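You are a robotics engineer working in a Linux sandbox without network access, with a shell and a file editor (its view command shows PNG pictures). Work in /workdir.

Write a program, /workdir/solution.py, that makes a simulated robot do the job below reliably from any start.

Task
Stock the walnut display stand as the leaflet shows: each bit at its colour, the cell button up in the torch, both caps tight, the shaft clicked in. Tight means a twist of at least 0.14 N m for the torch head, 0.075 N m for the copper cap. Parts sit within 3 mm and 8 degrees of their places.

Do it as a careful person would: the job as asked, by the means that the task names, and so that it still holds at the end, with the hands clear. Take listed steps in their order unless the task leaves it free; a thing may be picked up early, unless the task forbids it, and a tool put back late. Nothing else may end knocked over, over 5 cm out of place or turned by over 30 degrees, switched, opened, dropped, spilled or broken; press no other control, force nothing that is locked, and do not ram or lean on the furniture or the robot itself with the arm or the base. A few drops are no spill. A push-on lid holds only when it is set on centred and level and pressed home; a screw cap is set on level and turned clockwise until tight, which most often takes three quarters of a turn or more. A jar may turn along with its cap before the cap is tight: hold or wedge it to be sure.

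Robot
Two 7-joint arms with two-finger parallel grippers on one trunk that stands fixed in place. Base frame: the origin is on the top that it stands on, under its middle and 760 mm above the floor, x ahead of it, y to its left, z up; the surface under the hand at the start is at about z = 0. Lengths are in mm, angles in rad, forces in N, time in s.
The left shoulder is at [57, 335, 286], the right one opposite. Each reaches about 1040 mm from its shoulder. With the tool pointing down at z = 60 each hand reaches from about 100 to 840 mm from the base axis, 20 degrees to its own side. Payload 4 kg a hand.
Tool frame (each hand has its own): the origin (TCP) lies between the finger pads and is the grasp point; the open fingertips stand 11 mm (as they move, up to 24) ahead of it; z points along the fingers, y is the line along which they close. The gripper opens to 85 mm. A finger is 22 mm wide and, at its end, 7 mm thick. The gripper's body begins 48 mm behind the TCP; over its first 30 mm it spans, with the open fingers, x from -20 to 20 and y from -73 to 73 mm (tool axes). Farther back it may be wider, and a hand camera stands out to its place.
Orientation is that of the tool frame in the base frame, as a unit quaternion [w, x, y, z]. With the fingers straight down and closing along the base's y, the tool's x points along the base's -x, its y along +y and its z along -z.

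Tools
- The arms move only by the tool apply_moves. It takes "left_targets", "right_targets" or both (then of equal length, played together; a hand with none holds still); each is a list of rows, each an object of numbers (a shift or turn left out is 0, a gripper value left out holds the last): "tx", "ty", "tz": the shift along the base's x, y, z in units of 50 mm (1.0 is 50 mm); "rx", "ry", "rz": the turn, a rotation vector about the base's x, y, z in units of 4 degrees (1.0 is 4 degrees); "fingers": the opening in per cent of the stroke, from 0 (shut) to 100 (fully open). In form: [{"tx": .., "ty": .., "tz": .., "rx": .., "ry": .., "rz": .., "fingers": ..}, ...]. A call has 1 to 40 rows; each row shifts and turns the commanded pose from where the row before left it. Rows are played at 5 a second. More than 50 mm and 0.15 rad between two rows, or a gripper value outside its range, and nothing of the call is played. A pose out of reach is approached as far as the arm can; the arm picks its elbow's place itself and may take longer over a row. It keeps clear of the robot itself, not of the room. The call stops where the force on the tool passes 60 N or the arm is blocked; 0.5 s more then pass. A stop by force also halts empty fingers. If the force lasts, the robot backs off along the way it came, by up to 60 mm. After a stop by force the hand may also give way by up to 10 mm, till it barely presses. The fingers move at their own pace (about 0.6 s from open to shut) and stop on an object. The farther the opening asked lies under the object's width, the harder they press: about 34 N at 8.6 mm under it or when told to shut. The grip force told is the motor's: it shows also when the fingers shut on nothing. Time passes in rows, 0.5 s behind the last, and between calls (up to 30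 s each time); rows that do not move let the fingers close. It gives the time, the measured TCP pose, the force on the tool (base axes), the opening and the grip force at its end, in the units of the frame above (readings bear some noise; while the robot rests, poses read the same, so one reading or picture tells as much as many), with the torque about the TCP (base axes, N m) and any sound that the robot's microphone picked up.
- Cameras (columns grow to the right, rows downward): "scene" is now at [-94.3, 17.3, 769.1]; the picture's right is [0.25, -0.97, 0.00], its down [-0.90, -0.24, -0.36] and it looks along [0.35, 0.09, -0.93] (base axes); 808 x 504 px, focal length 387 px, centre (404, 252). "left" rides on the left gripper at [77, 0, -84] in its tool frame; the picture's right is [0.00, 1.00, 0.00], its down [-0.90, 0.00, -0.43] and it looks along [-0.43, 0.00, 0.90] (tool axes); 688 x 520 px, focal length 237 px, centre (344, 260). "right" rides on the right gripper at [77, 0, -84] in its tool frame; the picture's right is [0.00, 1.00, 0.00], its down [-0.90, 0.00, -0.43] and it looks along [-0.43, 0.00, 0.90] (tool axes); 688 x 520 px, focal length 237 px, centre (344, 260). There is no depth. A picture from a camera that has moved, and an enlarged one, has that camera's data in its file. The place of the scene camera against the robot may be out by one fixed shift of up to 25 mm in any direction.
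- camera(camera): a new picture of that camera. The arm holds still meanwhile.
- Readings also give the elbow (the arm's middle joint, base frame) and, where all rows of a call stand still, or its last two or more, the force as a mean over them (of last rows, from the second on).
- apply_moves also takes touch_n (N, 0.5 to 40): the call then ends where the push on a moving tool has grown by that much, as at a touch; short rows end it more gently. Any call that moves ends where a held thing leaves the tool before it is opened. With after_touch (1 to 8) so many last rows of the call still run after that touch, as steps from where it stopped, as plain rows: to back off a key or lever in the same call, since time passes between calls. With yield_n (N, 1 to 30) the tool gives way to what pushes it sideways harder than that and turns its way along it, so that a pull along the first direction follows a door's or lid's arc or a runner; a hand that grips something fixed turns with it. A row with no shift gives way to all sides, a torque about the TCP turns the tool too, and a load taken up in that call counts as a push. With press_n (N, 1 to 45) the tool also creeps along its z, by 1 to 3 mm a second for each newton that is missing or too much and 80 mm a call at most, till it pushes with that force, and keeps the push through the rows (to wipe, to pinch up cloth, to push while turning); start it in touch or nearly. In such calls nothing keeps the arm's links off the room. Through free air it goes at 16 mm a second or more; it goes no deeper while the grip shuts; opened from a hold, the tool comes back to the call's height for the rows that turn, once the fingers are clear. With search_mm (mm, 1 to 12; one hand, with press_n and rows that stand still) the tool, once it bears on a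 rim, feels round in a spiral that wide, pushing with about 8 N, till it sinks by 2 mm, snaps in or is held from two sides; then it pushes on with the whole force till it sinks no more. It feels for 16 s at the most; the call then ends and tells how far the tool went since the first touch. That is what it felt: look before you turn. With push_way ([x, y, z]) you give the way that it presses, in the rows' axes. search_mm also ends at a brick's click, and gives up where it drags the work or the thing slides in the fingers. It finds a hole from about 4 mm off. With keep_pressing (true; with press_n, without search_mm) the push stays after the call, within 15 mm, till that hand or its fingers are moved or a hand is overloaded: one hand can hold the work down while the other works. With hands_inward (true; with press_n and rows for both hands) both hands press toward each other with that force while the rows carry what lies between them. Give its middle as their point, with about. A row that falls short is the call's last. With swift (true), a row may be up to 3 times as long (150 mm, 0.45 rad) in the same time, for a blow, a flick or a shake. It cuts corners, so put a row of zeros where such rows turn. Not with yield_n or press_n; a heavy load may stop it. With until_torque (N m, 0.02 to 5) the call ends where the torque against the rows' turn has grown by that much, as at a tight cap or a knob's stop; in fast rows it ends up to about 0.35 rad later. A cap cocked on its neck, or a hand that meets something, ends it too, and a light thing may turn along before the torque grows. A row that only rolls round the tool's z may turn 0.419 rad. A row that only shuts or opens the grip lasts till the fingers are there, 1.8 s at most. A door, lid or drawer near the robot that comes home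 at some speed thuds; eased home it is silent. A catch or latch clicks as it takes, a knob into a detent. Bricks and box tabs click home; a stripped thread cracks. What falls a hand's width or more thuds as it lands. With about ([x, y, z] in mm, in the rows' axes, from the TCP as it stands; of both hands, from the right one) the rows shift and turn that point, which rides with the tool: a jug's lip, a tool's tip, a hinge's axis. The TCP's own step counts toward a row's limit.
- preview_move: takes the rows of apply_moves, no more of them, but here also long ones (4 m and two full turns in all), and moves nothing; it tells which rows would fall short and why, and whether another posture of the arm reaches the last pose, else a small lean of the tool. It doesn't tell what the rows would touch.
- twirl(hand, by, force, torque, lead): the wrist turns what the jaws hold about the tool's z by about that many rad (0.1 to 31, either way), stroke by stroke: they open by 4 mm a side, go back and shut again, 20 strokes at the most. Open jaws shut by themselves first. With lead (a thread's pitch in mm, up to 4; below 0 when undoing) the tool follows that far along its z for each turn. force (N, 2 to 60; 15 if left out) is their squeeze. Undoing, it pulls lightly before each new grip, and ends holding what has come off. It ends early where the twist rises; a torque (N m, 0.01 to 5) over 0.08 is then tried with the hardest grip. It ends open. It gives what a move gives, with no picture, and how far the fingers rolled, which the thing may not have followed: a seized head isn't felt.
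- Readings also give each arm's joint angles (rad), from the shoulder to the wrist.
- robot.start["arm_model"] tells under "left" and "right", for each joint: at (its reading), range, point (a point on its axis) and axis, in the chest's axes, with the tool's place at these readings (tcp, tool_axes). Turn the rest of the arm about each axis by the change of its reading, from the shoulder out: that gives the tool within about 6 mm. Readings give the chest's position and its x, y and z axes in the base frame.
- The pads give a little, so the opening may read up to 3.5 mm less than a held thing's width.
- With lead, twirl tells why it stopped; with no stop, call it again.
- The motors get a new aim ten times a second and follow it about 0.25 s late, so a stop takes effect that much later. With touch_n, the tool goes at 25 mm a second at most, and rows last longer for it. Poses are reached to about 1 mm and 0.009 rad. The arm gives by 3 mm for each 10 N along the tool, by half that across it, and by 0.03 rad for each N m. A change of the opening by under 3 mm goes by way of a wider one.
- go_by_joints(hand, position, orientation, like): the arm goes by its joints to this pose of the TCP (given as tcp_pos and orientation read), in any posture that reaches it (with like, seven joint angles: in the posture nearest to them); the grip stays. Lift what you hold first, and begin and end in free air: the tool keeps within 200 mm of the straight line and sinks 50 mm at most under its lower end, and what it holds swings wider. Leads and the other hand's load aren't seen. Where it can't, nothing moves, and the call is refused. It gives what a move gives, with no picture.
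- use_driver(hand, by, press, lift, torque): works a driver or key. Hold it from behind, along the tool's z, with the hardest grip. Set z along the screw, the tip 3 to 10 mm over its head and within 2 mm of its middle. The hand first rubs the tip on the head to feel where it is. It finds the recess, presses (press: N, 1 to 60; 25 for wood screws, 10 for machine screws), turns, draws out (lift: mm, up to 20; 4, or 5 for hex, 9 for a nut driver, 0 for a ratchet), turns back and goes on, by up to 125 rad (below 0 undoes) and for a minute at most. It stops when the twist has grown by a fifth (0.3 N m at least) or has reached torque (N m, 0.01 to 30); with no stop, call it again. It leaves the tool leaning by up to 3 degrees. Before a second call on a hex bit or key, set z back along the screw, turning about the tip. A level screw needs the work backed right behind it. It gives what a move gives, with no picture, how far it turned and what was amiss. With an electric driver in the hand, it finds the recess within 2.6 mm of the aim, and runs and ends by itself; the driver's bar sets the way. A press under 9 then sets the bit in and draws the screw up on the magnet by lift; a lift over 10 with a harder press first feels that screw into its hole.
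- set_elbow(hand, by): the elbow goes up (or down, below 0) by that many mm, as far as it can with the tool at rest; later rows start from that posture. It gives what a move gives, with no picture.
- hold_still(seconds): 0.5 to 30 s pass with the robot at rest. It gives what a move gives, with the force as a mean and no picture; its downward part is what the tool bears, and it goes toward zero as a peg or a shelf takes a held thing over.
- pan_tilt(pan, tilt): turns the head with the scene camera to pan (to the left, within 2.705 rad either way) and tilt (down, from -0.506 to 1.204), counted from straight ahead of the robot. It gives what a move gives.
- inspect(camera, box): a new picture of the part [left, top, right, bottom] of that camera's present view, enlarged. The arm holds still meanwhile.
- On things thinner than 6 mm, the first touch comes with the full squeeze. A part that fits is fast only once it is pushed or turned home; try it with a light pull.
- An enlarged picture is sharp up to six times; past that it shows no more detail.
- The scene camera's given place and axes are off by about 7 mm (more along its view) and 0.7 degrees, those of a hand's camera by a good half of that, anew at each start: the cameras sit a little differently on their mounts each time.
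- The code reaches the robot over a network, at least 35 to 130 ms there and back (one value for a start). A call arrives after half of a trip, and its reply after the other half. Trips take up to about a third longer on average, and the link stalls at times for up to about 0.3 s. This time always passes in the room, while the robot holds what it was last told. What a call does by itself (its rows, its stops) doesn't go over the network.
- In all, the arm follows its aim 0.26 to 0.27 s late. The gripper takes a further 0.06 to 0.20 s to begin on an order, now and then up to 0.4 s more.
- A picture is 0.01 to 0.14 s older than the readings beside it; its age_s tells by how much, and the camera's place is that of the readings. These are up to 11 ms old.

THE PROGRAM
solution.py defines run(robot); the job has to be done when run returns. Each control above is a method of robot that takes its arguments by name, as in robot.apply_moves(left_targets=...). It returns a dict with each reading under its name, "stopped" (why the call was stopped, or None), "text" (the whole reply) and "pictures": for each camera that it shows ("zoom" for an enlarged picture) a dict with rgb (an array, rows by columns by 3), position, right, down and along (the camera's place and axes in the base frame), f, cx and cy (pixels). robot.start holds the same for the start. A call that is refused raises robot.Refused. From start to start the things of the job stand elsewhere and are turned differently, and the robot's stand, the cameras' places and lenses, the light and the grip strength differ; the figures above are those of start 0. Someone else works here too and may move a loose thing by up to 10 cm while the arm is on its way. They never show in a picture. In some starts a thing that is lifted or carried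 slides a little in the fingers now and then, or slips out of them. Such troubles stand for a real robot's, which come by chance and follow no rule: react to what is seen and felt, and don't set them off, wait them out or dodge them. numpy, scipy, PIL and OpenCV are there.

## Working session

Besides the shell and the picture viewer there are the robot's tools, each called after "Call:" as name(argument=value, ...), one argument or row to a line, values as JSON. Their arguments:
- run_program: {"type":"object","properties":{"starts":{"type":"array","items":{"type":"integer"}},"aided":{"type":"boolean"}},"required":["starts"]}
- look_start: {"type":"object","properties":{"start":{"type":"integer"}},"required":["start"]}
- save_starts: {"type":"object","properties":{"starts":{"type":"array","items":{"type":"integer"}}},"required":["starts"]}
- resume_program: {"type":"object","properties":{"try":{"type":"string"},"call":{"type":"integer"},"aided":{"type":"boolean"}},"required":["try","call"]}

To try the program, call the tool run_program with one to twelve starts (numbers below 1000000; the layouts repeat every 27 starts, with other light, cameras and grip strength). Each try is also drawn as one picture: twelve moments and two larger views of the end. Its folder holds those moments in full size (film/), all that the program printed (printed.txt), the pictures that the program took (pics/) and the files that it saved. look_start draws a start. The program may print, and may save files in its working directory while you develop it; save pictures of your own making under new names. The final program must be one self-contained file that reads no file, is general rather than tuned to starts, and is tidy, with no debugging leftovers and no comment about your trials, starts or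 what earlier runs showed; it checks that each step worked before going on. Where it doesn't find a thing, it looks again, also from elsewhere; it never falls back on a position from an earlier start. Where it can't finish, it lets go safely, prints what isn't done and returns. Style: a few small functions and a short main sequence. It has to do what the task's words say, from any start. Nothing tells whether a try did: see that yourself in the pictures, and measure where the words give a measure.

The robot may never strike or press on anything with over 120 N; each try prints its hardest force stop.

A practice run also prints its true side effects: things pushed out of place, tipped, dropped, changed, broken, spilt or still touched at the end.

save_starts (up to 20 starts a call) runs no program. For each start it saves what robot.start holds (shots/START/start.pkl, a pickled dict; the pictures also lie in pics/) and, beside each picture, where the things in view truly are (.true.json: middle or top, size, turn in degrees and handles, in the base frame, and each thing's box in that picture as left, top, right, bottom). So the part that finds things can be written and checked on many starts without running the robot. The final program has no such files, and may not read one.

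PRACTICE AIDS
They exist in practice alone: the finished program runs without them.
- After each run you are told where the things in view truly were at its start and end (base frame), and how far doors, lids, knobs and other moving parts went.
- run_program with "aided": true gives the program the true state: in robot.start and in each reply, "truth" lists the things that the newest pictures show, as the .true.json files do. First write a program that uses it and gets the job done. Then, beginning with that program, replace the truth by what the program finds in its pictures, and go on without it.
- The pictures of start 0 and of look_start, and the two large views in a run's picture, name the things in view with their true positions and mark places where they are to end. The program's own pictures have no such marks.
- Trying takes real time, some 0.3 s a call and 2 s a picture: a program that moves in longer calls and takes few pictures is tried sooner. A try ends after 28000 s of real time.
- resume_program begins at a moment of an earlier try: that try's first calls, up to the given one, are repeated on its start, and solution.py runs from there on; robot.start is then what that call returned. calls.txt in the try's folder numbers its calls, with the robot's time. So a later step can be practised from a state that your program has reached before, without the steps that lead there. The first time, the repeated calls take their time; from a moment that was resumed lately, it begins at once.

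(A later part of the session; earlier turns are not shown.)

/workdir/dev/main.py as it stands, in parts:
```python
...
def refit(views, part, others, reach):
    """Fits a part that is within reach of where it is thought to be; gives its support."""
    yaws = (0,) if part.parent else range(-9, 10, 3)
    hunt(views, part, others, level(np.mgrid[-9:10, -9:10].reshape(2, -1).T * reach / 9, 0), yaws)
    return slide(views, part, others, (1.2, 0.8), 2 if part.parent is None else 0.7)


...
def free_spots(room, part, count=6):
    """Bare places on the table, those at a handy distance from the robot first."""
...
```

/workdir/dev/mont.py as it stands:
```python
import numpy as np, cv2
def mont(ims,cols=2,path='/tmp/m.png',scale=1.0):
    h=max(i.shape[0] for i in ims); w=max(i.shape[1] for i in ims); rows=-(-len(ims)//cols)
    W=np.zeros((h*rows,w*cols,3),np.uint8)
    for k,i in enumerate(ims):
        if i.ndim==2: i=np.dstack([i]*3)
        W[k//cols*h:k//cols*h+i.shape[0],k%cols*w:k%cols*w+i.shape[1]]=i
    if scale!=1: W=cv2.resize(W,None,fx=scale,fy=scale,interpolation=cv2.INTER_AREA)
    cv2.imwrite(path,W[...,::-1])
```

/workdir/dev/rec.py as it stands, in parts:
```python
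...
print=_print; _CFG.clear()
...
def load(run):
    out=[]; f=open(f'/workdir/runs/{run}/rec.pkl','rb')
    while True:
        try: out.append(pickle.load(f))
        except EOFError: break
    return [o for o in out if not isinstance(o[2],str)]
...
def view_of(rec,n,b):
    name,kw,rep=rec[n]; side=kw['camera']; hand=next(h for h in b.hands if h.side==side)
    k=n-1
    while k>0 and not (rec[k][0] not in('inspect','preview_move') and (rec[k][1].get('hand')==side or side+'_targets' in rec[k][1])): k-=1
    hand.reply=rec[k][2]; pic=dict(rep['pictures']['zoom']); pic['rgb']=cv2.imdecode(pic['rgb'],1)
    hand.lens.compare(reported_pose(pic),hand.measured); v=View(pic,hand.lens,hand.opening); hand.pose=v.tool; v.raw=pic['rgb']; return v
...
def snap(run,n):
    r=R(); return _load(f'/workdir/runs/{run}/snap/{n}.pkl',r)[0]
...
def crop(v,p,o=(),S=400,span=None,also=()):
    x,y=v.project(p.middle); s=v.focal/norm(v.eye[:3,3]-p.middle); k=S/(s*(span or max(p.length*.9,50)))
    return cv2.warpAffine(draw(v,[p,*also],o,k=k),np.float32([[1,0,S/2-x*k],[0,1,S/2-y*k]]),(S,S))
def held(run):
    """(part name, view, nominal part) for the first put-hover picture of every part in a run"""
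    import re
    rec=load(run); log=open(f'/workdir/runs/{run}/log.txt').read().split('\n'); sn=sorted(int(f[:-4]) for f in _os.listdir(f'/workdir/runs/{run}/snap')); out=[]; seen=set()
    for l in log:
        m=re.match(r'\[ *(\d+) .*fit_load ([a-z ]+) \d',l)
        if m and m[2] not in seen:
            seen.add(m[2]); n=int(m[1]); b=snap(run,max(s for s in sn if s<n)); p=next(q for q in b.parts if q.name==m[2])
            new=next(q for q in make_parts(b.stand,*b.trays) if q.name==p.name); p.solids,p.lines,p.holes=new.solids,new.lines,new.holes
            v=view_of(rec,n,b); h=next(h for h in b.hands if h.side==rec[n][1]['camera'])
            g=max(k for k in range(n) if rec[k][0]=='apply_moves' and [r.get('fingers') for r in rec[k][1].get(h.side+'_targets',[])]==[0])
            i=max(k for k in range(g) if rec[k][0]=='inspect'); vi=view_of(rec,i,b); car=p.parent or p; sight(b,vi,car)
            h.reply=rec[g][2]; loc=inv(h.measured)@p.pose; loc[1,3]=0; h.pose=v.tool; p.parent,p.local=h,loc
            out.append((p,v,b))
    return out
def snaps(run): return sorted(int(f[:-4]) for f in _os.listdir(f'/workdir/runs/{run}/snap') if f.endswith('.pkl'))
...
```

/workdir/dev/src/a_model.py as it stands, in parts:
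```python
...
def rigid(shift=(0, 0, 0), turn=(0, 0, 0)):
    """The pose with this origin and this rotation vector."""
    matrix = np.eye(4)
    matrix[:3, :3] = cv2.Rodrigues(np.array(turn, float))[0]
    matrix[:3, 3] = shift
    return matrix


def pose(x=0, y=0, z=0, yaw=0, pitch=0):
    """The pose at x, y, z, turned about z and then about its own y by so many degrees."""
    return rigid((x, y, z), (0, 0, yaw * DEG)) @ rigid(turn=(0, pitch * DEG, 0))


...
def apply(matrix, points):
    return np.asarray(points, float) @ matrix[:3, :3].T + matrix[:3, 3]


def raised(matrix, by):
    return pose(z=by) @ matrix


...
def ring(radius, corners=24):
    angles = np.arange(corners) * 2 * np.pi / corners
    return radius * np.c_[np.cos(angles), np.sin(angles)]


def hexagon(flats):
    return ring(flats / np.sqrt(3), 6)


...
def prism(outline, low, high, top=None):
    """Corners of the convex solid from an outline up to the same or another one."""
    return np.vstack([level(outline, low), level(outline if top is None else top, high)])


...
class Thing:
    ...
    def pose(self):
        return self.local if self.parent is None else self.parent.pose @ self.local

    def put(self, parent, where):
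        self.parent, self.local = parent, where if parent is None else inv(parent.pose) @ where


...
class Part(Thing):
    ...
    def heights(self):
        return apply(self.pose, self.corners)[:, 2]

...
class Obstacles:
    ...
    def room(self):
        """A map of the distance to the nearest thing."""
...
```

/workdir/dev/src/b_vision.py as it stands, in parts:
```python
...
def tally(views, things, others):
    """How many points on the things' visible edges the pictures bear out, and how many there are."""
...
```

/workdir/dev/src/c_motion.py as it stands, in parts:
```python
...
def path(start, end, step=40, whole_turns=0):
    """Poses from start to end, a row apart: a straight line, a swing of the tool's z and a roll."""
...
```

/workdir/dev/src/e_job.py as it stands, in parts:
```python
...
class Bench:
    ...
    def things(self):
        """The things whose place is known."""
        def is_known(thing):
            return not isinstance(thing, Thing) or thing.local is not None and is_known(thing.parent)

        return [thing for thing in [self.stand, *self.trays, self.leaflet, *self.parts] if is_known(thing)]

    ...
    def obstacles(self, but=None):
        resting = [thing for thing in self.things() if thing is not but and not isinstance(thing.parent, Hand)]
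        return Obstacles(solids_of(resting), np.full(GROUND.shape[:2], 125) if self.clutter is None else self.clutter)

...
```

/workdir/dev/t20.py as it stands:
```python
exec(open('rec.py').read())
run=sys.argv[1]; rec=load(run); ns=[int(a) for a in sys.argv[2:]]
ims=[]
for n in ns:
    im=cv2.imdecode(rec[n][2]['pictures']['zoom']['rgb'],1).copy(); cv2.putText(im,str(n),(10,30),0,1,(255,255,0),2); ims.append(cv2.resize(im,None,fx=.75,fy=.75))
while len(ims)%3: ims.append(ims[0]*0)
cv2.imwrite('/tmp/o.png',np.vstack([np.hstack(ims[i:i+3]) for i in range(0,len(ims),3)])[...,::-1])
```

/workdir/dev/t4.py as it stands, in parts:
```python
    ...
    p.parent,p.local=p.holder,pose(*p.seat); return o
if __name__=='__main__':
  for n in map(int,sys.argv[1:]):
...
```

```bash
cd /workdir/dev; ./lg 023_start79 140 149 | cut -c1-220;  ./lg 023_start79 176 200 | cut -c1-220; ./lg 023_start79 291 299 | cut -c1-220; python3 t20.py 023_start79 144 185 188 197 215 294
```

```text
[140 320.7] plan_move copper capsule left cost 23.0 pick(106.3,-172.7,28.3 z>-16 t155.0 r180) put(268.8,106.3,73.9 z>103 t115.0 r0) span 19.6 to stand drop 15
[141 351.9] l 2 [119.3,-155.5,298.8] F [0.0,0.3,-0.1] o 48.5 j7 1.8 
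[141 351.9] REFUSED go_by_joints it found no way there; nothing moved
[142 357.0] l 22 [103.5,-174.4,124.3] F [0.1,-0.5,0.6] o 48.5 j7 -1.7 
[144 357.0] support ['copper capsule'] 0.55
[144 357.0] refit copper capsule 0.73 (152.9,-186.8,8.5 z>163 t90.0 r30)
[145 358.9] l 5 [106.5,-173.9,52.9] F [0.0,-0.7,0.8] o 28.4 j7 -1.9 
[146 360.4] l 5 {'touch_n': 4} [104.7,-172.2,31.7] F [0.4,-0.6,-0.3] o 28.4 j7 -2.0 left hand out of reach,approached as far as the arm can: row 5 (row 5: the arm would meet the robot's body; short by 4.0 mm and 0.0 rad)
[147 361.4] l 1 [103.9,-173.9,36.8] F [-0.8,-0.8,9.2] o 10.0 j7 -2.0 
[148 363.4] l 1 [104.1,-173.8,36.5] F [0.3,0.0,-1.0] o 32.8 j7 -2.0 
[149 365.1] l 6 [107.4,-172.6,120.5] F [0.6,0.1,-0.6] o 32.8 j7 -1.7 
[149 365.1] PRINT copper capsule: the copper capsule was missed by the fingers
[149 365.1] --- survey copper capsule
[176 425.6] plan_move copper capsule left cost 15.4 pick(122.1,-174.0,27.8 z>18 t145.0 r180) put(268.6,106.8,61.9 z>103 t125.0 r0) span 19.6 to stand drop 0
[177 431.8] l 25 [122.1,-175.9,127.1] F [-0.9,0.0,-0.6] o 48.3 j7 -2.3 
[179 431.8] support ['copper capsule'] 0.48
[179 431.8] refit copper capsule 0.73 (170.6,-158.1,8.5 z>-162 t90.0 r-90)
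[180 433.7] l 5 [120.9,-175.0,48.7] F [-1.0,0.4,0.3] o 28.3 j7 -2.4 
[181 435.3] l 5 {'touch_n': 4} [121.4,-176.0,26.5] F [0.0,-0.7,0.4] o 28.3 j7 -2.4 
[182 436.5] l 1 [121.5,-176.0,26.5] F [0.0,-0.6,-0.1] o 19.9 j7 -2.4 
[183 437.6] l 3 [121.3,-174.6,46.0] F [0.3,0.0,-0.6] o 19.9 j7 -2.4 
[184 442.6] l 20 [269.7,104.7,117.4] F [0.2,0.6,-0.7] o 19.9 j7 -0.1 
[185 442.6] fit_load copper capsule 0.54 moved [ 0.01 -0.65 0.33] [ 0.3 -0.16 -0.43]
[185 442.6] take_aim (268.3,107.5,62.4 z>104 t125.2 r1)
[186 444.6] l 6 {'touch_n': 5} [268.9,105.1,86.3] F [0.4,0.6,-0.9] o 19.9 j7 -0.1 
[187 446.2] l 16 {'touch_n': 5} [268.7,105.9,85.1] F [-0.4,0.3,-0.2] o 19.9 j7 -0.1 @ 5: TOUCH
[188 446.2] fit_load copper capsule 0.60 moved [-0.38 -0.31 -0.03] [ 0.18 -0.21 -0.26]
[188 446.2] fit_swing copper capsule moved [-0.7 -0. 0.72]
[188 446.2] take_aim (268.2,107.7,62.5 z>104 t126.7 r1)
[189 447.2] l 1 {'touch_n': 5} [268.4,108.0,87.3] F [-0.6,-0.3,-0.8] o 19.9 j7 -0.1 
[190 448.6] l 16 {'touch_n': 5} [268.9,108.7,85.4] F [0.9,0.1,0.0] o 19.9 j7 -0.1 @ 4: TOUCH
[191 448.6] fit_load copper capsule 0.65 moved [ 0.02 -0.17 -0.22] [ 0.14 0.09 -0.18]
[191 448.6] take_aim (268.2,107.8,62.3 z>104 t126.6 r1)
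[192 449.6] l 1 {'touch_n': 5} [267.9,106.3,87.4] F [0.5,0.8,-0.9] o 19.9 j7 -0.1 
[193 451.3] l 17 {'touch_n': 5} [268.0,106.3,85.8] F [0.0,-0.1,0.6] o 19.9 j7 -0.1 @ 6: TOUCH
[194 451.3] fit_load copper capsule 0.66 moved [ 0.06 -0.09 -0.22] [ 0.08 0.1 -0.11]
[194 451.3] take_aim (268.3,107.9,62.2 z>104 t126.5 r2)
[195 452.3] l 1 {'touch_n': 5} [267.9,107.9,86.5] F [0.2,0.3,-0.7] o 19.9 j7 -0.1 
[196 454.0] l 16 {'touch_n': 5} [267.6,109.0,83.8] F [0.9,0.7,-0.3] o 19.9 j7 -0.1 @ 6: TOUCH
[197 454.0] fit_load copper capsule 0.64 moved [0.29 0.03 0.16] [-0.01 -0.05 0.02]
[197 454.0] fit_swing copper capsule moved [-1.99 0. 1.93]
[197 454.0] take_aim (268.1,108.6,63.3 z>104 t130.2 r2)
[198 455.0] l 1 {'touch_n': 5} [268.7,109.1,88.7] F [-0.5,0.7,-0.1] o 19.9 j7 -0.1 
[199 456.8] l 17 {'touch_n': 5} [268.3,108.4,86.3] F [0.3,-0.5,0.5] o 19.9 j7 -0.1 @ 6: TOUCH
[200 456.8] fit_load copper capsule 0.60 moved [ 0.29 -0.04 -0.12] [ 0.04 0.19 -0.05]
[200 456.8] take_aim (268.1,108.7,63.4 z>104 t130.0 r2)
[291 559.5] plan_move copper cap left cost 4.0 pick(265.4,-110.7,48.2 z>45 t165.0 r0) put(265.9,120.4,87.5 z>103 t165.0 r0) span 20.0 to copper capsule drop 0
[292 564.3] l 14 [265.2,-109.2,128.0] F [-0.2,0.1,0.2] o 48.8 j7 0.5 
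[294 564.3] slide beige tray 0.65 (272.7,-104.6,0.0 y-90.2 t0.0)
[294 564.3] support ['copper cap'] 0.61
[295 566.1] l 4 [264.5,-110.6,73.3] F [-0.3,-0.4,0.5] o 29.0 j7 0.5 
[296 567.7] l 5 {'touch_n': 4} [264.0,-110.7,49.0] F [-1.1,-0.8,-0.4] o 29.0 j7 0.4 
[297 568.9] l 1 [264.3,-111.1,49.4] F [-0.5,-0.1,0.1] o 0.1 j7 0.4 
[298 569.8] l 1 [264.3,-111.1,49.4] F [-0.1,-0.9,0.9] o 32.9 j7 0.4 
[299 571.6] l 6 [264.5,-110.0,126.4] F [-0.3,-0.6,0.1] o 32.9 j7 0.5 
[299 571.6] PRINT copper cap: the copper cap was missed by the fingers
[299 571.6] --- survey copper cap
```

View /tmp/o.png

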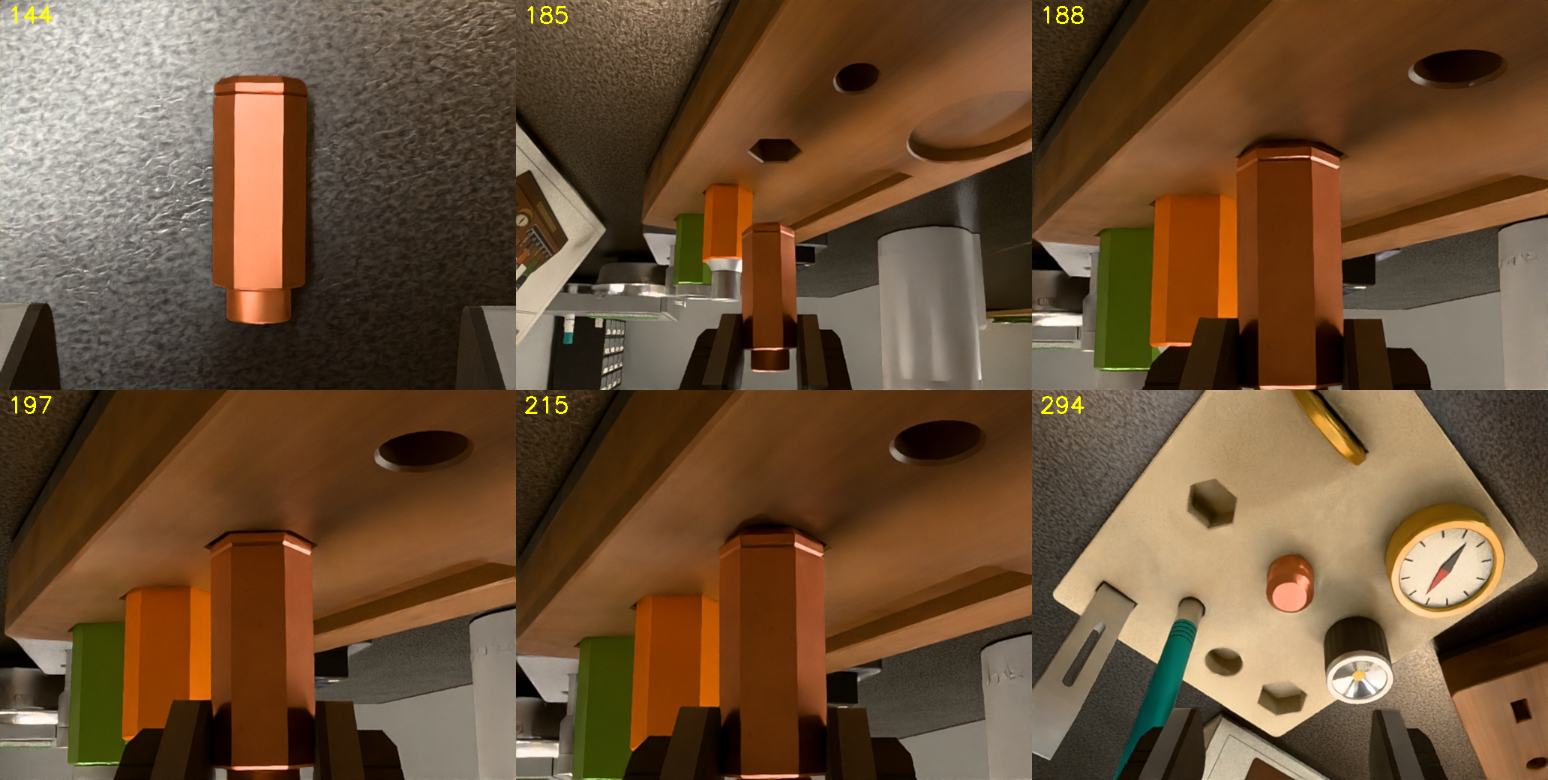

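```bash
cd /workdir/dev; cat > t33.py <<'E'
# clutter / room maps with the rest spots:  t33.py run:snap:part ...
exec(open('rec.py').read())
out=[]
for a in sys.argv[1:]:
    r,n,k=a.split(':'); r=r.replace('s','_start'); n=[s for s in snaps(r) if s>=int(n)][0]; b=snap(r,n); p=b.parts[int(k)]
    if 'fix' in globals(): fix(b)
    o=b.obstacles(but=p); room=o.room()
    im=np.dstack([np.clip(room*3,0,255),np.clip(room*3,0,255),np.clip(np.maximum(o.clutter*2,0),0,255)]).astype('uint8')
    im=cv2.resize(im[::-1,::-1],None,fx=2.7,fy=2.7,interpolation=0)
    px=lambda q:(int((700-q[1])/5*2.7),int((700-q[0])/5*2.7))
    for s in free_spots(room,p): cv2.circle(im,px(s),5,(0,255,0),2)
    cv2.circle(im,px(p.middle),5,(255,0,255),2)
    for x in (200,400,600): cv2.line(im,px((x,700)),px((x,-700)),(90,90,90))
    for y in range(-600,601,200): cv2.line(im,px((700,y)),px((-100,y)),(90,90,90))
    cv2.putText(im,a,(5,15),0,.5,(255,255,255)); out.append(im)
if len(out)%2: out.append(out[-1]*0)
cv2.imwrite('/tmp/o.png',np.vstack([np.hstack(out[i:i+2]) for i in range(0,len(out),2)]))
E
python3 t33.py 023s70:92:2 023s75:124:2 023s79:100:2 023s73:100:2 023s77:100:2 023s78:100:2 2>&1 | tail -3
```

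```text
(no output)
```

View /tmp/o.png

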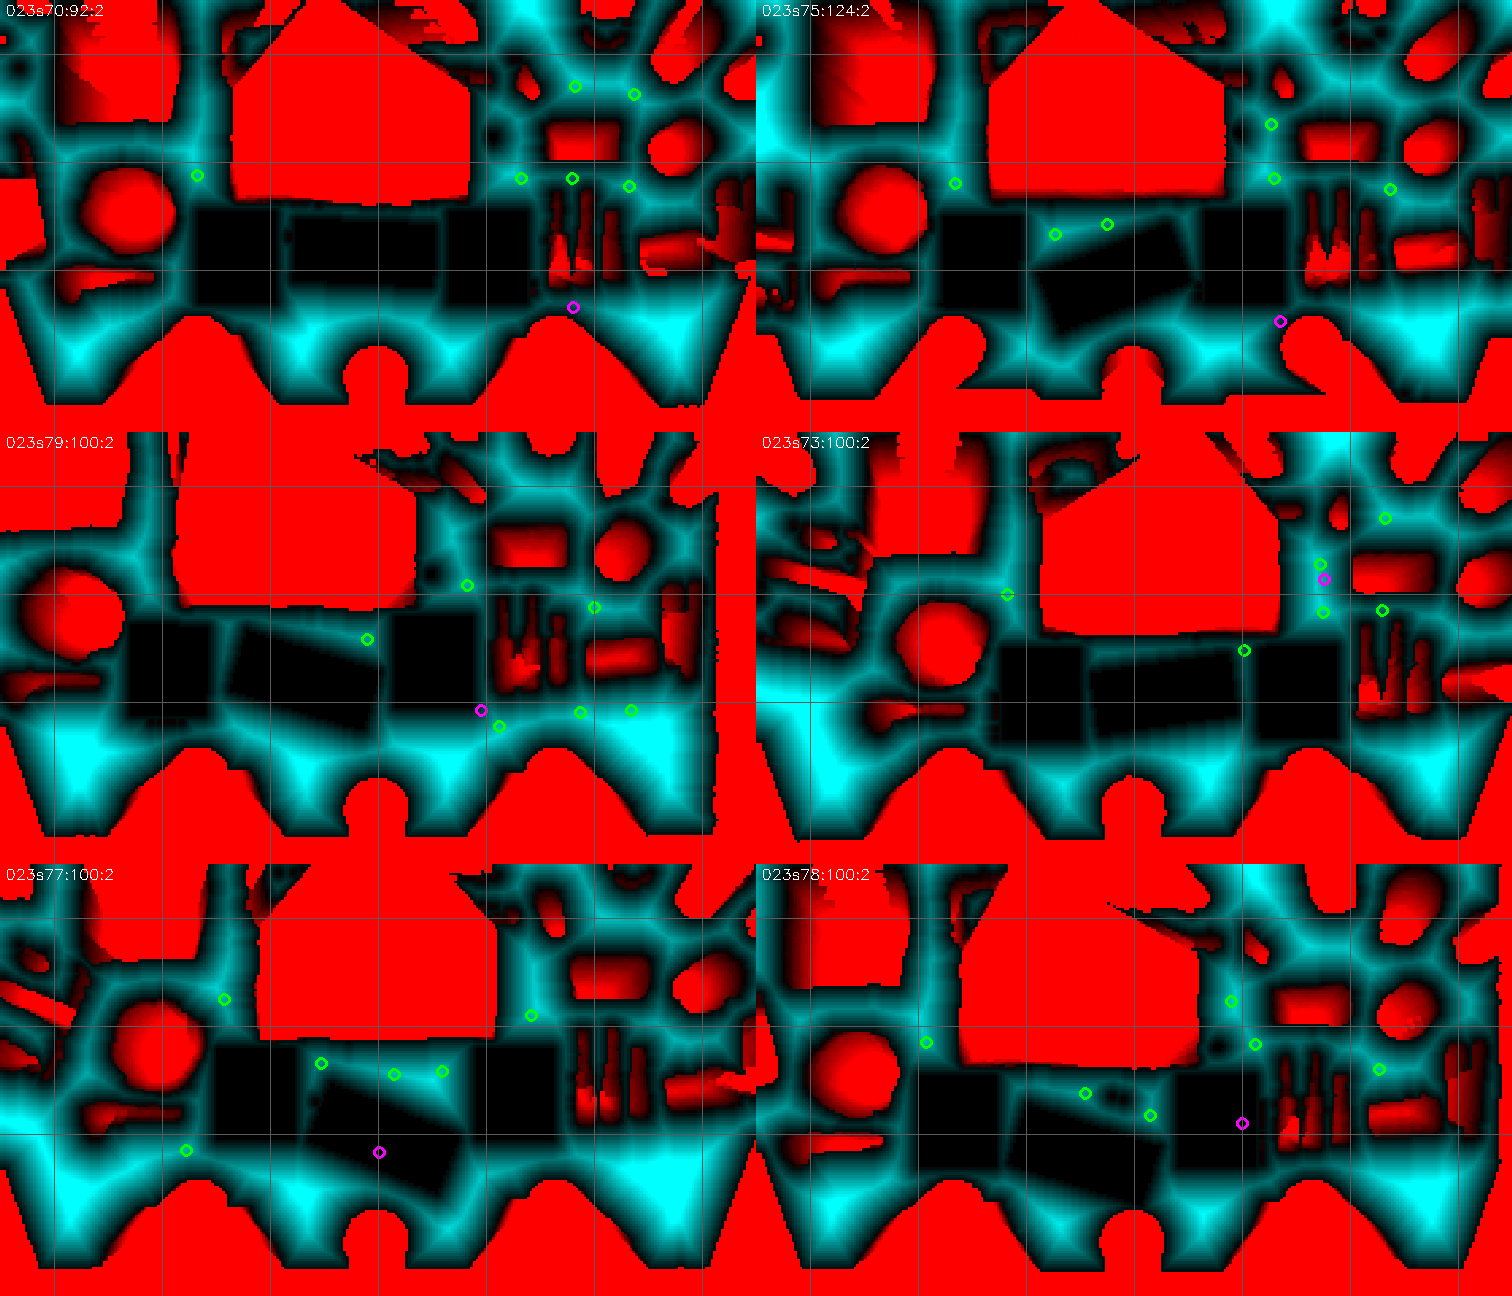

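```bash
cd /workdir/dev; python3 t20.py 023_start70 108 113 118 125 130 166; sed -n '/^def tally/,/^def hunt/p;/^def refit/,/^def fit_swing/p' src/b_vision.py
```

```text
def tally(views, things, others):
    """How many points on the things' visible edges the pictures bear out, and how many there are."""
    total = count = 0
    for view, thing in itertools.product(views, things):
        match = Match(view, thing, others, 1.5)
        if len(match.points):
            total += np.sum(match.clarity / (1 + (match.errors() * match.scale / (1 + 0.3 * match.scale)) ** 4))
        count += match.count
    return total, count


def support(views, things, others):
    """The share of the things' visible edges that the pictures bear out, from 0 to 1."""
    total, count = tally(views, things, others)
    return total / (count + 10)


def hunt(views, thing, others, shifts, yaws=(0,)):
def refit(views, part, others, reach):
    """Fits a part that is within reach of where it is thought to be; gives its support."""
    yaws = (0,) if part.parent else range(-9, 10, 3)
    hunt(views, part, others, level(np.mgrid[-9:10, -9:10].reshape(2, -1).T * reach / 9, 0), yaws)
    return slide(views, part, others, (1.2, 0.8), 2 if part.parent is None else 0.7)


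def fit_load(view, part, others):
    """Fits a held part that may have slid down, or swung a little, between the pads."""
    before, across = part.local, view.tool[:3, 1]
    along = unit([0, 0, 1] - across[2] * across)
    axes = rigid(view.tool[:3, 3])
    axes[:3, :3] = np.c_[np.cross(across, along), across, along]
    gripped = part.heights.max() - apply(view.tool, hand_points(view.opening))[:, 2].min()

    def fit(spread):
        adjust([(view, part)], [(part, axes, (0.4, 0.2, spread, 0.2, 0.4, 0))], others, (1.2, 0.8))
        return support([view], [part], others)

    score = fit(0.2)
    steady, part.local = blend(before, part.local, 0.6), before
    hunt([view], part, others, np.outer(np.arange(4, -np.clip(gripped, 4, 45), -0.5), along))
    if fit(1) < score + 0.1:
        part.local = steady
    return support([view], [part], others)


def fit_swing(view, part):
```

View /tmp/o.png

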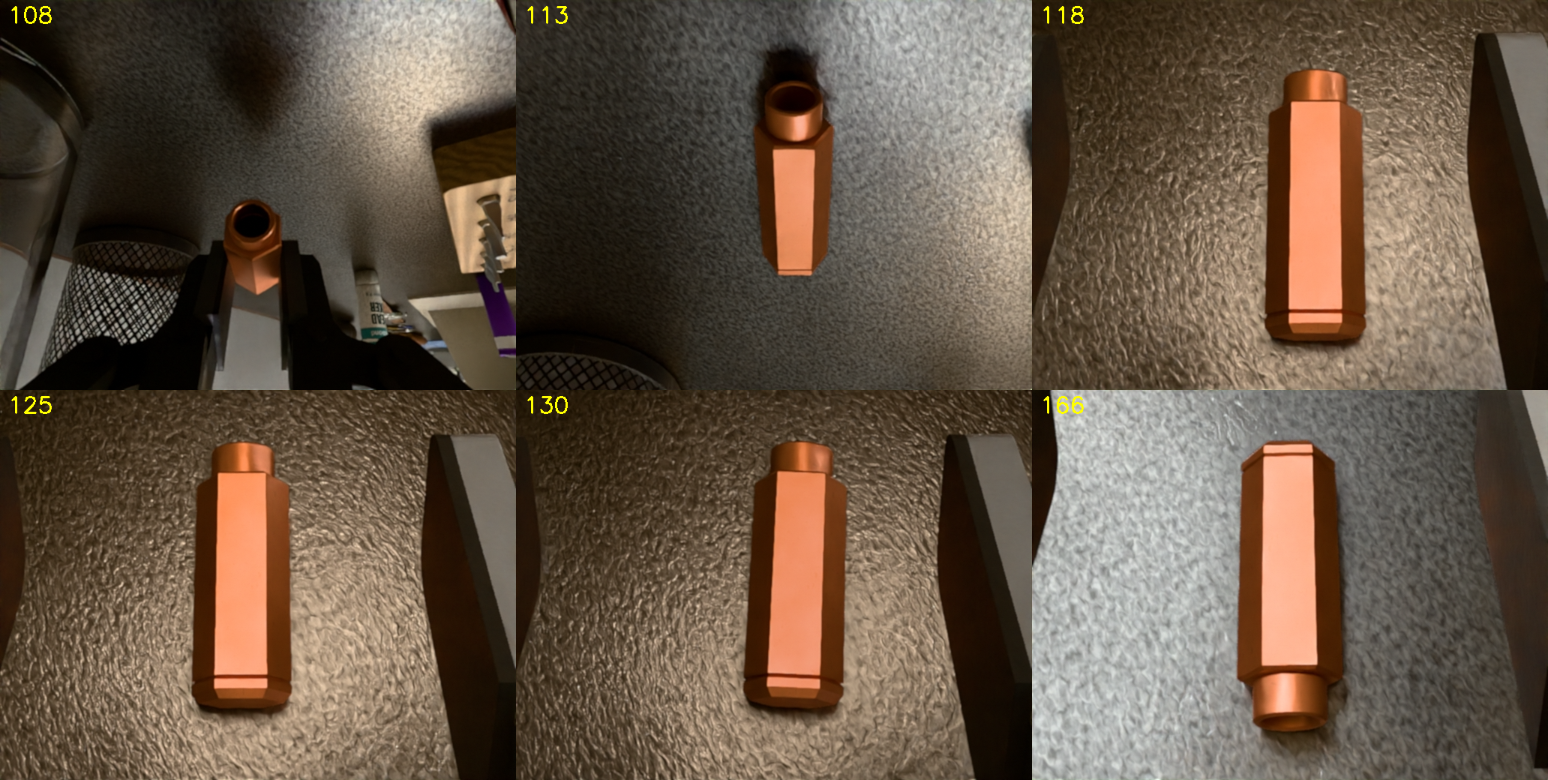

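```bash
cd /workdir/dev; grep -n "^def \|^class " src/b_vision.py | tr '\n' ';' ; sed -n '/^def sightings/,/^def map_clutter/p' src/b_vision.py; ./lh 023_start70 0 92 | grep -i "capsule"
```

```text
3:def reported_pose(picture):;8:class View:;67:def solids_of(things):;71:def board_solids(things):;75:def sides_of(loops):;80:def dotted(sides, step):;90:def prism_edges(solid, eye):;100:def faces_eye(loop, eye):;104:def behind(view, board, points):;112:def may_hide(part, thing, eye):;121:def visible_edges(view, thing, others):;146:def edge_strength(inner, outer, brightness, is_hole):;153:def bearings(view, thing, points, directions):;160:class Match:;192:def adjust(pairs, unknowns, others, reaches, matches=None):;218:def tally(views, things, others):;229:def support(views, things, others):;235:def hunt(views, thing, others, shifts, yaws=(0,)):;255:def slide(views, thing, others, reaches, spread=20, riders=(), lift=0):;264:def refit(views, part, others, reach):;271:def fit_load(view, part, others):;291:def fit_swing(view, part):;313:def edge_map(views, points):;325:def board_guesses(views, thing, yaws, count=5, cell=3):;349:def find_board(views, thing, riders=(), taken=(), yaws=range(0, 360, 3), lift=0):;364:def colours(view):;369:def likeness(view, colour):;377:def novelty(view, earlier=None, gone=()):;393:def cue(view, marks, ignored):;401:def without_long_patches(view, marks, part):;408:def marked_spots(cues, part):;424:def outlines(part):;441:def outline_scores(cues, part, turns, middles, width):;459:def outline_fits(cues, part, spot, others):;485:def floor_under(points, solids):;490:def nearness(part, point):;495:def sightings(cues, part, others):;507:def examine(cues, views, part, spot, others):;521:def fit_freely(views, part, others, guesses):;541:def bare(view, things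):;551:def map_clutter(views, things, screen):;564:def needle_turn(view, compass):;575:def side_colour(view, part):;582:def dot_colour(view, rail, x):;588:def spot_colour(view, points):;def sightings(cues, part, others):
    """The middles of up to three places where the part may be, the likeliest first."""
    fits = [outline_fits(cues, part, spot, others)[0] for spot in itertools.islice(marked_spots(cues, part), 12)]
    fits = [(score, apply(where, part.centre)) for score, where in fits]
    fits = sorted(((score * nearness(part, middle), middle) for score, middle in fits), key=lambda fit: -fit[0])
    places = []
    for score, middle in fits:
        if score > 0.7 * fits[0][0] and all(norm(middle - place) > 25 for place in places):
            places.append(middle)
    return places[:3]


def examine(cues, views, part, spot, others):
    """Fits the part near a spot of which there are enlarged views; gives how sure that is, from 0 to 1."""
    parts = solids_of(thing for thing in others if isinstance(thing, Part))
    fits = outline_fits(cues + [cue(view, 0, parts) for view in views], part, spot, others)
    guesses = []
    for score, where in fits:
        if score > 0.8 * fits[0][0] and all(where[:3, 2] @ guess[:3, 2] < 0.99 for guess in guesses):
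            guesses.append(where)
    flipped = guesses[0] @ pose(z=2 * part.centre[2], pitch=180)
    homes = [on.pose @ at for on, at in part.places(others) if norm(apply(on.pose @ at, part.centre) - spot) < 35]
    score = fit_freely(views, part, others, [*guesses[:4], flipped, *homes])
    return (score + outline_scores(cues, part, part.pose[None, :3, :3], part.middle[None], 1.2)[0]) / 2


def fit_freely(views, part, others, guesses):
    """Gives the part that pose near the guesses which explains most edges; gives its support."""
    def fit(guess, reaches, floor):
        part.put(None, guess)
        axes = part.pose @ rigid(part.centre)
        adjust([(view, part) for view in views], [(part, axes, (2, 2, 2, 4, 4, 8))], others, reaches)
        total, count = tally(views, [part], others)
        sunk = max(floor - part.heights.min() - 1.5, 0)
        return total - (0.3 + 0.04 * sunk) * count, part.pose, floor

    fits = []
    for guess, roll in itertools.product(guesses, {24: (0,), 6: (0, 20, 40), 2: (0, 90, 180, 270)}[part.faces]):
        corners = apply(guess @ pose(yaw=roll), part.corners)
        floor = min(corners[:, 2].min(), floor_under(corners, board_solids(others)).max())
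        fits.append(fit(guess @ pose(yaw=roll), (2, 1.2), max(floor, 0)))
    fits = [fit(where, (1.2, 0.8), floor) for _, where, floor in sorted(fits, key=lambda fit: -fit[0])[:3]]
    part.local = max(fits, key=lambda fit: fit[0])[1]
    return support(views, [part], others)


def bare(view, things):
    """The pixels that show known things, or the plain table that they stand on."""
    root = np.sqrt(view.rgb + 15)
    root = cv2.GaussianBlur(root, (0, 0), 1) - cv2.GaussianBlur(root, (0, 0), 6)
    steep = norm(np.dstack(np.gradient(root, axis=(0, 1))), axis=2) > 0.13
    known = view.mask(solids_of(things), 4)
    _, patches = cv2.connectedComponents(known | 1 - cv2.dilate(steep.astype(np.uint8), None), connectivity=4)
    return np.isin(patches, patches[known])


def map_clutter(views, things, screen):
[ 40 70.2] leads_for copper capsule [[130,-364,26]]
[ 58 130.0] examine copper capsule 0.53 sup 0.45 views 2 (130.7,-363.3,49.3 y65.0 t178.6)
[ 58 130.0] settle copper capsule None (131.2,-362.9,51.0 y65.0 t180.0)
[ 92 205.2] ===== copper capsule
```

```bash
cd /workdir/dev; cat > t34.py <<'E'
# close pictures of loose parts: scores of the logged pose and of its variants
exec(open('rec.py').read())
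import re,glob
def parse(s):
    m=re.match(r'\((.*?),(.*?),(.*?) y(.*?) t(.*?)\)',s)
    if m: x,y,z,a,t=map(float,m.groups()); return pose(x,y,z,a,180*(t>90))
    x,y,z,a,t,r=map(float,re.match(r'\((.*?),(.*?),(.*?) z>(.*?) t(.*?) r(.*?)\)',s).groups()); return pose(x,y,z,a,t)@pose(yaw=r)
def cases(pat):
  for d in sorted(glob.glob('/workdir/runs/'+pat)):
    run=d.split('/')[-1]
    if not _os.path.exists(d+'/snap') or not snaps(run): continue
    L=open(d+'/log.txt').read().split('\n'); rec=None
    for a,l in zip(L,L[1:]):
        m=re.match(r'\[ *(\d+) .*refit ([a-z ]+) (\d\.\d+) (\(.*?\))',l)
        if m and 'support' in a:
            n=int(m[1]); rec=rec or load(run)
            if n>=len(rec) or rec[n][0]!='inspect' or not [s for s in snaps(run) if s<n]: continue
            try: b=snap(run,max(s for s in snaps(run) if s<n))
            except Exception as e: continue
            p=next(q for q in b.parts if q.name==m[2]); p.put(None,parse(m[4]))
            yield run,n,b,p,view_of(rec,n,b)
if __name__=='__main__':
  for run,n,b,p,v in cases(sys.argv[1]):
    P=p.pose; s=[]
    for flip in (0,180):
        for roll in (0,30) if p.faces==6 and abs(P[2,2])<.5 else (0,):
            p.local=P@rigid(p.centre)@pose(pitch=flip)@pose(yaw=roll)@rigid(-p.centre)
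            p.local=raised(p.local,apply(P,p.corners)[:,2].min()-p.heights.min())
            s.append(round(refit([v],p,b.things(),7),2))
    print(run[1:3]+run[9:],n,p.name.split()[-1],'L' if abs(P[2,2])<.5 else 'U' if P[2,2]>0 else 'D',*s,'!' if max(s[1:])>s[0]-.05 else '',end=' | ')
E
timeout 550 python3 t34.py '02[0-3]*' 2>&1 | fold -w 220 | head -40
```

```text
2055 65 barrel U 0.58 0.42  | 2055 174 barrel U 0.66 0.61  | 2055 190 barrel U 0.53 0.35  | 2055 211 handle U 0.6 0.24  | 2055 230 capsule U 0.59 0.64 ! | 2055 417 head U 0.18 0.13  | 2055 443 head D 0.54 0.5 ! | 2055 47
5 head U 0.59 0.53  | 2055 506 head U 0.55 0.45  | 2055 550 pen U 0.5 0.53 ! | 2055 555 pen U 0.29 0.3 ! | 2061 83 handle U 0.58 0.4  | 2061 103 capsule U 0.5 0.51 ! | 2061 123 cell U 0.64 0.5  | 2061 193 shaft U 0.39 0.
19  | 2063 75 handle U 0.61 0.31  | 2063 106 handle U 0.63 0.33  | 2063 140 cell U 0.69 0.51  | 2063 240 cap U 0.61 0.53  | 2063 298 shaft U 0.35 0.18  | 2065 65 barrel U 0.64 0.48  | 2065 83 handle U 0.57 0.25  | 2065 1
21 cell U 0.71 0.53  | 2065 266 head L 0.44 0.42 ! | 2065 281 head L 0.5 0.37  | 2065 366 shaft U 0.34 0.23  | 210 77 capsule U 0.54 0.5 ! | 210 102 cell U 0.72 0.52  | 2163 105 cell U 0.68 0.54  | 2165 64 barrel U 0.64 
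0.46  | 2165 103 cell U 0.68 0.52  | 2366 77 barrel U 0.6 0.5  | 2366 94 handle U 0.6 0.36  | 2366 115 capsule U 0.58 0.62 ! | 2366 133 cell U 0.71 0.52  | 2366 370 bit U 0.35 0.37 ! | 2370 81 handle U 0.58 0.29  | 2370 
100 capsule D 0.56 0.5  | 2370 118 capsule L 0.33 0.59 0.33 0.69 ! | 2370 125 capsule L 0.37 0.56 0.41 0.67 ! | 2370 130 capsule L 0.41 0.51 0.47 0.68 ! | 2370 166 capsule L 0.53 0.26 0.6 0.28 ! | 2370 196 capsule L 0.67
 0.43 0.65 0.3 ! | 2370 212 capsule U 0.53 0.58 ! | 2370 230 cell U 0.64 0.52  | 2373 86 handle U 0.66 0.43  | 2373 114 capsule U 0.55 0.53 ! | 2373 224 shaft U 0.4 0.29  | 2375 113 handle U 0.65 0.36  | 2375 137 capsule
 L 0.76 0.37 0.72 0.38 ! | 2375 162 capsule L 0.6 0.25 0.65 0.32 ! | 2375 183 capsule L 0.62 0.33 0.62 0.31 ! | 2375 199 capsule L 0.59 0.27 0.66 0.29 ! | 2375 233 capsule L 0.61 0.41 0.6 0.29 ! | 2375 253 cell U 0.65 0.
54  | 2377 103 cell U 0.64 0.52  | 2377 317 bit U 0.4 0.29  | 2378 69 barrel U 0.66 0.52  | 2378 89 handle U 0.59 0.36  | 2378 123 cell U 0.74 0.54  | 2378 283 rail U 0.62 0.54  | 2378 369 bit U 0.38 0.31  | 2379 72 barr
el U 0.67 0.55  | 2379 89 handle U 0.63 0.41  | 2379 107 capsule U 0.55 0.56 ! | 2379 144 capsule L 0.74 0.35 0.67 0.33  | 2379 179 capsule L 0.72 0.5 0.69 0.43 ! | 2379 262 capsule L 0.73 0.5 0.69 0.47 ! | 2379 278 cell
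 U 0.71 0.55  | 2379 327 cap U 0.6 0.51  | 2379 393 shaft U 0.33 0.24  | 2379 482 rail U 0.64 0.56  | 
```

```bash
cd /workdir/dev; sed -n '/^def prism_edges/,/^def adjust/p' src/b_vision.py; cat > t35.py <<'E'
exec(open('t34.py').read().split("if __name__")[0])
want={('023_start70',100),('023_start70',212),('023_start75',162),('023_start66',115)}
out=[[],[]]
for run,n,b,p,v in cases('023_start[67][056]'):
    if (run,n) not in want: continue
    P=p.pose
    for i,flip in enumerate((0,180)):
        p.local=P@rigid(p.centre)@pose(pitch=flip)@rigid(-p.centre); s=refit([v],p,b.things(),7); t,c=tally([v],[p],b.things())
        im=crop(v,p,b.things(),400,70); cv2.putText(im,f'{n} {s:.2f} {t:.0f}/{c}',(5,20),0,.6,(0,255,0)); out[i].append(im)
cv2.imwrite('/tmp/o.png',np.vstack([np.hstack(o) for o in out])[:,:,::-1])
E
python3 t35.py 2>&1 | tail -3
```

```text
def prism_edges(solid, eye):
    """The edges of a prism that face an eye; of a round one's sides, only the two outermost."""
    low, high = np.split(solid, 2)
    axis = high.mean(0) - low.mean(0)
    front = np.sum(np.cross(np.roll(low, -1, 0) - low, high - low) * (eye - low), axis=1) > 0
    upright = front | np.roll(front, 1) if len(low) <= 6 else front != np.roll(front, 1)
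    return np.vstack([sides_of([low])[front | (axis @ (eye - low[0]) < 0)],
                      sides_of([high])[front | (axis @ (eye - high[0]) > 0)], np.stack([low, high], 1)[upright]])


def faces_eye(loop, eye):
    return eye[2] > loop[:, 2].max() if loop[:, 2].any() else eye[2] < 0


def behind(view, board, points):
    """Which points the face of the stand, a tray or the leaflet hides."""
    face = apply(board.pose, (board.lines + board.holes)[0])
    normal = np.cross(face[1] - face[0], face[2] - face[1])
    beyond = ((points - face[0]) @ normal) * ((view.eye[:3, 3] - face[0]) @ normal) < 0
    return beyond & view.covers(view.mask([face]), view.project(points)) if beyond.any() else beyond


def may_hide(part, thing, eye):
    """Whether a part may be in front of a thing."""
    if not isinstance(thing, Part):
        return True
    if part.parent is thing:
        return part.heights.max() > thing.heights.max()
    return part is not thing.parent and norm(part.middle - eye) < norm(thing.middle - eye)


def visible_edges(view, thing, others):
    """Points on the thing's edges that the view shows: own place, direction, and whether a hole's."""
    where, eye, is_part = thing.pose, view.eye[:3, 3], isinstance(thing, Part)
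    own_eye, step = apply(inv(where), eye), 1.2 if is_part else 2.5
    groups = [(*dotted(sides_of([loop for loop in loops if faces_eye(loop, own_eye)]), step), is_hole)
              for loops, is_hole in ((thing.lines, False), (thing.holes, True))]
    solids = sorted(thing.solids, key=lambda solid: abs(solid[:, 2].mean() - own_eye[2])) if is_part else []
    for k, solid in enumerate(solids):
        points, directions = dotted(prism_edges(solid, own_eye), step)
        front = view.mask([apply(where, nearer) for nearer in solids[:k]], -1)
        shown = ~view.covers(front, view.project(apply(where, points)))
        groups.append((points[shown], directions[shown], False))
    points, directions = (np.vstack([group[k] for group in groups]) for k in (0, 1))
    is_hole = np.repeat([group[2] for group in groups], [len(group[0]) for group in groups])
    placed = apply(where, points)
    nearer = [other for other in others if isinstance(other, Part) and may_hide(other, thing, eye)]
    hidden = view.covers(view.mask(view.robot() + solids_of(nearer), 4), view.project(placed))
    for other in others if is_part else ():
        if not isinstance(other, Part):
            hidden |= behind(view, other, placed)
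        elif other is thing.parent:
            hidden |= placed[:, 2] < other.heights.max()
    return points[~hidden], directions[~hidden], is_hole[~hidden]


def edge_strength(inner, outer, brightness, is_hole):
    """How marked the steps between pairs of colours are; at a hole's rim, only steps out of the dark."""
    step = (outer - inner) / np.sqrt(brightness + 15)
    grey = step.mean(2, keepdims=True)
    return np.where(is_hole[:, None], np.sqrt(3) * grey[..., 0], norm(grey + 2 * (step - grey), axis=2))


def bearings(view, thing, points, directions):
    """For points on edges: the picture's directions along and across, and its pixels per mm."""
    placed = apply(thing.pose, points)
    along = unit(view.project(apply(thing.pose, points + directions)) - view.project(placed))
    return along, np.c_[-along[:, 1], along[:, 0]], view.focal / apply(inv(view.eye), placed)[:, 2]


class Match:
    """The edges in a picture that lie within reach of a thing's own."""

    def __init__(self, view, thing, others, reach):
        self.view, self.thing = view, thing
        points, directions, is_hole = visible_edges(view, thing, others)
        self.count, self.points, self.clarity = len(points), points[:0], np.zeros(0)
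        if self.count < 8:
            return
        pixels = view.project(apply(thing.pose, points))
        along, outward, scale = bearings(view, thing, points, directions)
        steps = np.arange(-int(2 * reach * np.median(scale)) - 3, int(2 * reach * np.median(scale)) + 4) / 2
        strip = sum(view.sample(view.rgb, (pixels + k * along)[:, None] + steps[:, None] * outward[:, None])
                    for k in (-2, -1, 0, 1, 2)) / 5
        slope = edge_strength(strip[:, :-2], strip[:, 2:], strip.mean((1, 2), keepdims=True), is_hole)
        steps = steps[1:-1]
        peak = (slope * np.exp(-0.5 * (steps / scale[:, None] / reach) ** 2))[:, 1:-1].argmax(1) + 1
        before, top, after = (slope[np.arange(len(peak)), peak + k] for k in (-1, 0, 1))
        offset = steps[peak] + np.clip(0.25 * (before - after) / np.minimum(before - 2 * top + after, -1e-6), -0.5, 0.5)
        found = (top >= before) & (top >= after) & (top > 0.15)
        self.points, self.outward, self.scale = points[found], outward[found], scale[found]
        self.pixels = (pixels + offset[:, None] * outward)[found]
        self.clarity = top[found] / (top[found] + 0.6)

    def errors(self):
        """How far the model's edges are from the picture's."""
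        if not len(self.points):
            return np.zeros(0)
        pixels = self.view.project(apply(self.thing.pose, self.points))
        return np.sum((pixels - self.pixels) * self.outward, axis=1) / self.scale


def adjust(pairs, unknowns, others, reaches, matches=None):
```

View /tmp/o.png

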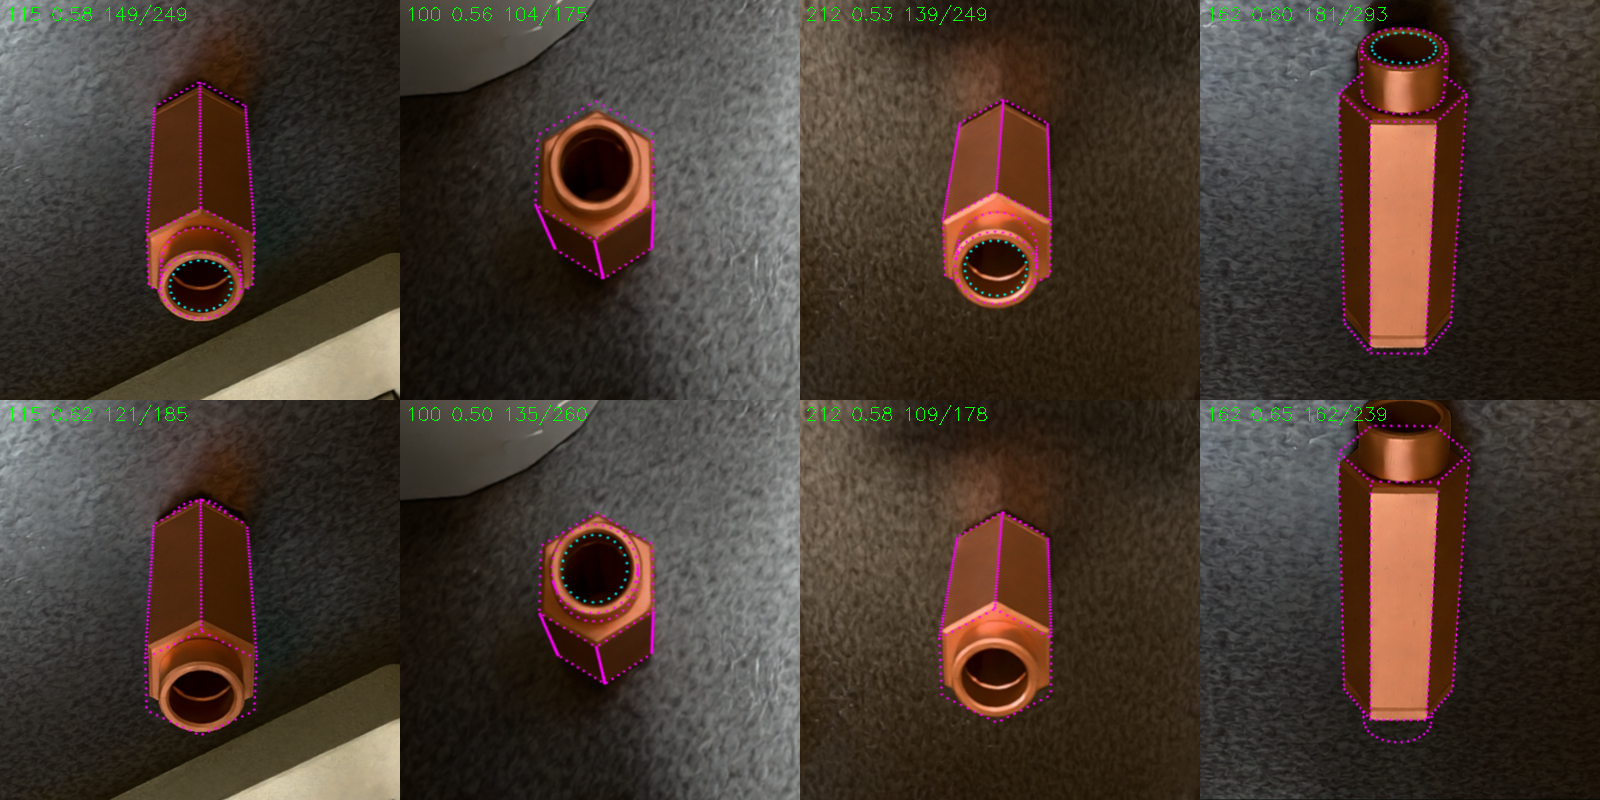

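```bash
cd /workdir/dev; cat > t36.py <<'E'
exec(open('t34.py').read().split("if __name__")[0])
rows=[]
for run,n,b,p,v in cases('0[12][0-39]*'):
    P=p.pose; s=[]
    if p.name=='copper capsule': p.solids=[prism(hexagon(17),0.8,43.2),prism(ring(6.3),44,51)]
    for flip in (0,180):
        best=None
        for roll in (0,30) if p.faces==6 and abs(P[2,2])<.5 else (0,):
            p.local=P@rigid(p.centre)@pose(pitch=flip)@pose(yaw=roll)@rigid(-p.centre)
            p.local=raised(p.local,apply(P,p.corners)[:,2].min()-p.heights.min())
            refit([v],p,b.things(),7); t,c=tally([v],[p],b.things())
            if best is None or t-.2*c>best[0]-.2*best[1]: best=t,c
        s.append(best)
    rows.append((p.name.split()[-1],run[1:3]+run[9:]+':'+str(n)+('L' if abs(P[2,2])<.5 else 'U' if P[2,2]>0 else 'D'),*s[0],*s[1]))
_pk.dump(rows,open('/tmp/rows.pkl','wb'))
for name in sorted({r[0] for r in rows}):
    print(name,' '.join(f"{r[1]}={(r[4]-.15*r[5])/max(r[2]-.15*r[3],1):.2f}" for r in rows if r[0]==name))
E
timeout 570 python3 t36.py 2>&1 | fold -w 220 | head -40
```

```text
barrel 2055:65U=0.55 2055:174U=0.61 2055:190U=0.47 2065:65U=0.49 2165:64U=0.46 2366:77U=0.55 2378:69U=0.52 2379:72U=0.55
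bit 2366:370U=1.20 2377:317U=0.52 2378:369U=0.72
cap 2063:240U=0.79 2379:327U=0.70
capsule 2055:230U=0.80 2061:103U=0.69 210:77U=0.68 2366:115U=0.51 2370:100D=1.35 2370:118L=1.14 2370:125L=1.10 2370:130L=1.16 2370:166L=0.90 2370:196L=0.92 2370:212U=0.74 2373:114U=0.65 2375:137L=1.01 2375:162L=0.83 2375
:183L=0.74 2375:199L=0.94 2375:233L=1.00 2379:107U=0.58 2379:144L=0.93 2379:179L=0.91 2379:262L=0.97
cell 2061:123U=0.65 2063:140U=0.62 2065:121U=0.61 210:102U=0.59 2163:105U=0.66 2165:103U=0.64 2366:133U=0.61 2370:230U=0.68 2375:253U=0.69 2377:103U=0.70 2378:123U=0.62 2379:278U=0.65
handle 2055:211U=0.15 2061:83U=0.48 2063:75U=0.23 2063:106U=0.26 2065:83U=0.20 2366:94U=0.38 2370:81U=0.28 2373:86U=0.37 2375:113U=0.29 2378:89U=0.40 2379:89U=0.35
head 2055:417U=-0.41 2055:443D=0.96 2055:475U=0.82 2055:506U=0.73 2065:266L=0.94 2065:281L=0.66
pen 2055:550U=0.98 2055:555U=0.99
rail 2378:283U=0.42 2379:482U=0.40
shaft 2061:193U=0.22 2063:298U=0.23 2065:366U=0.70 2373:224U=0.94 2379:393U=0.81
```

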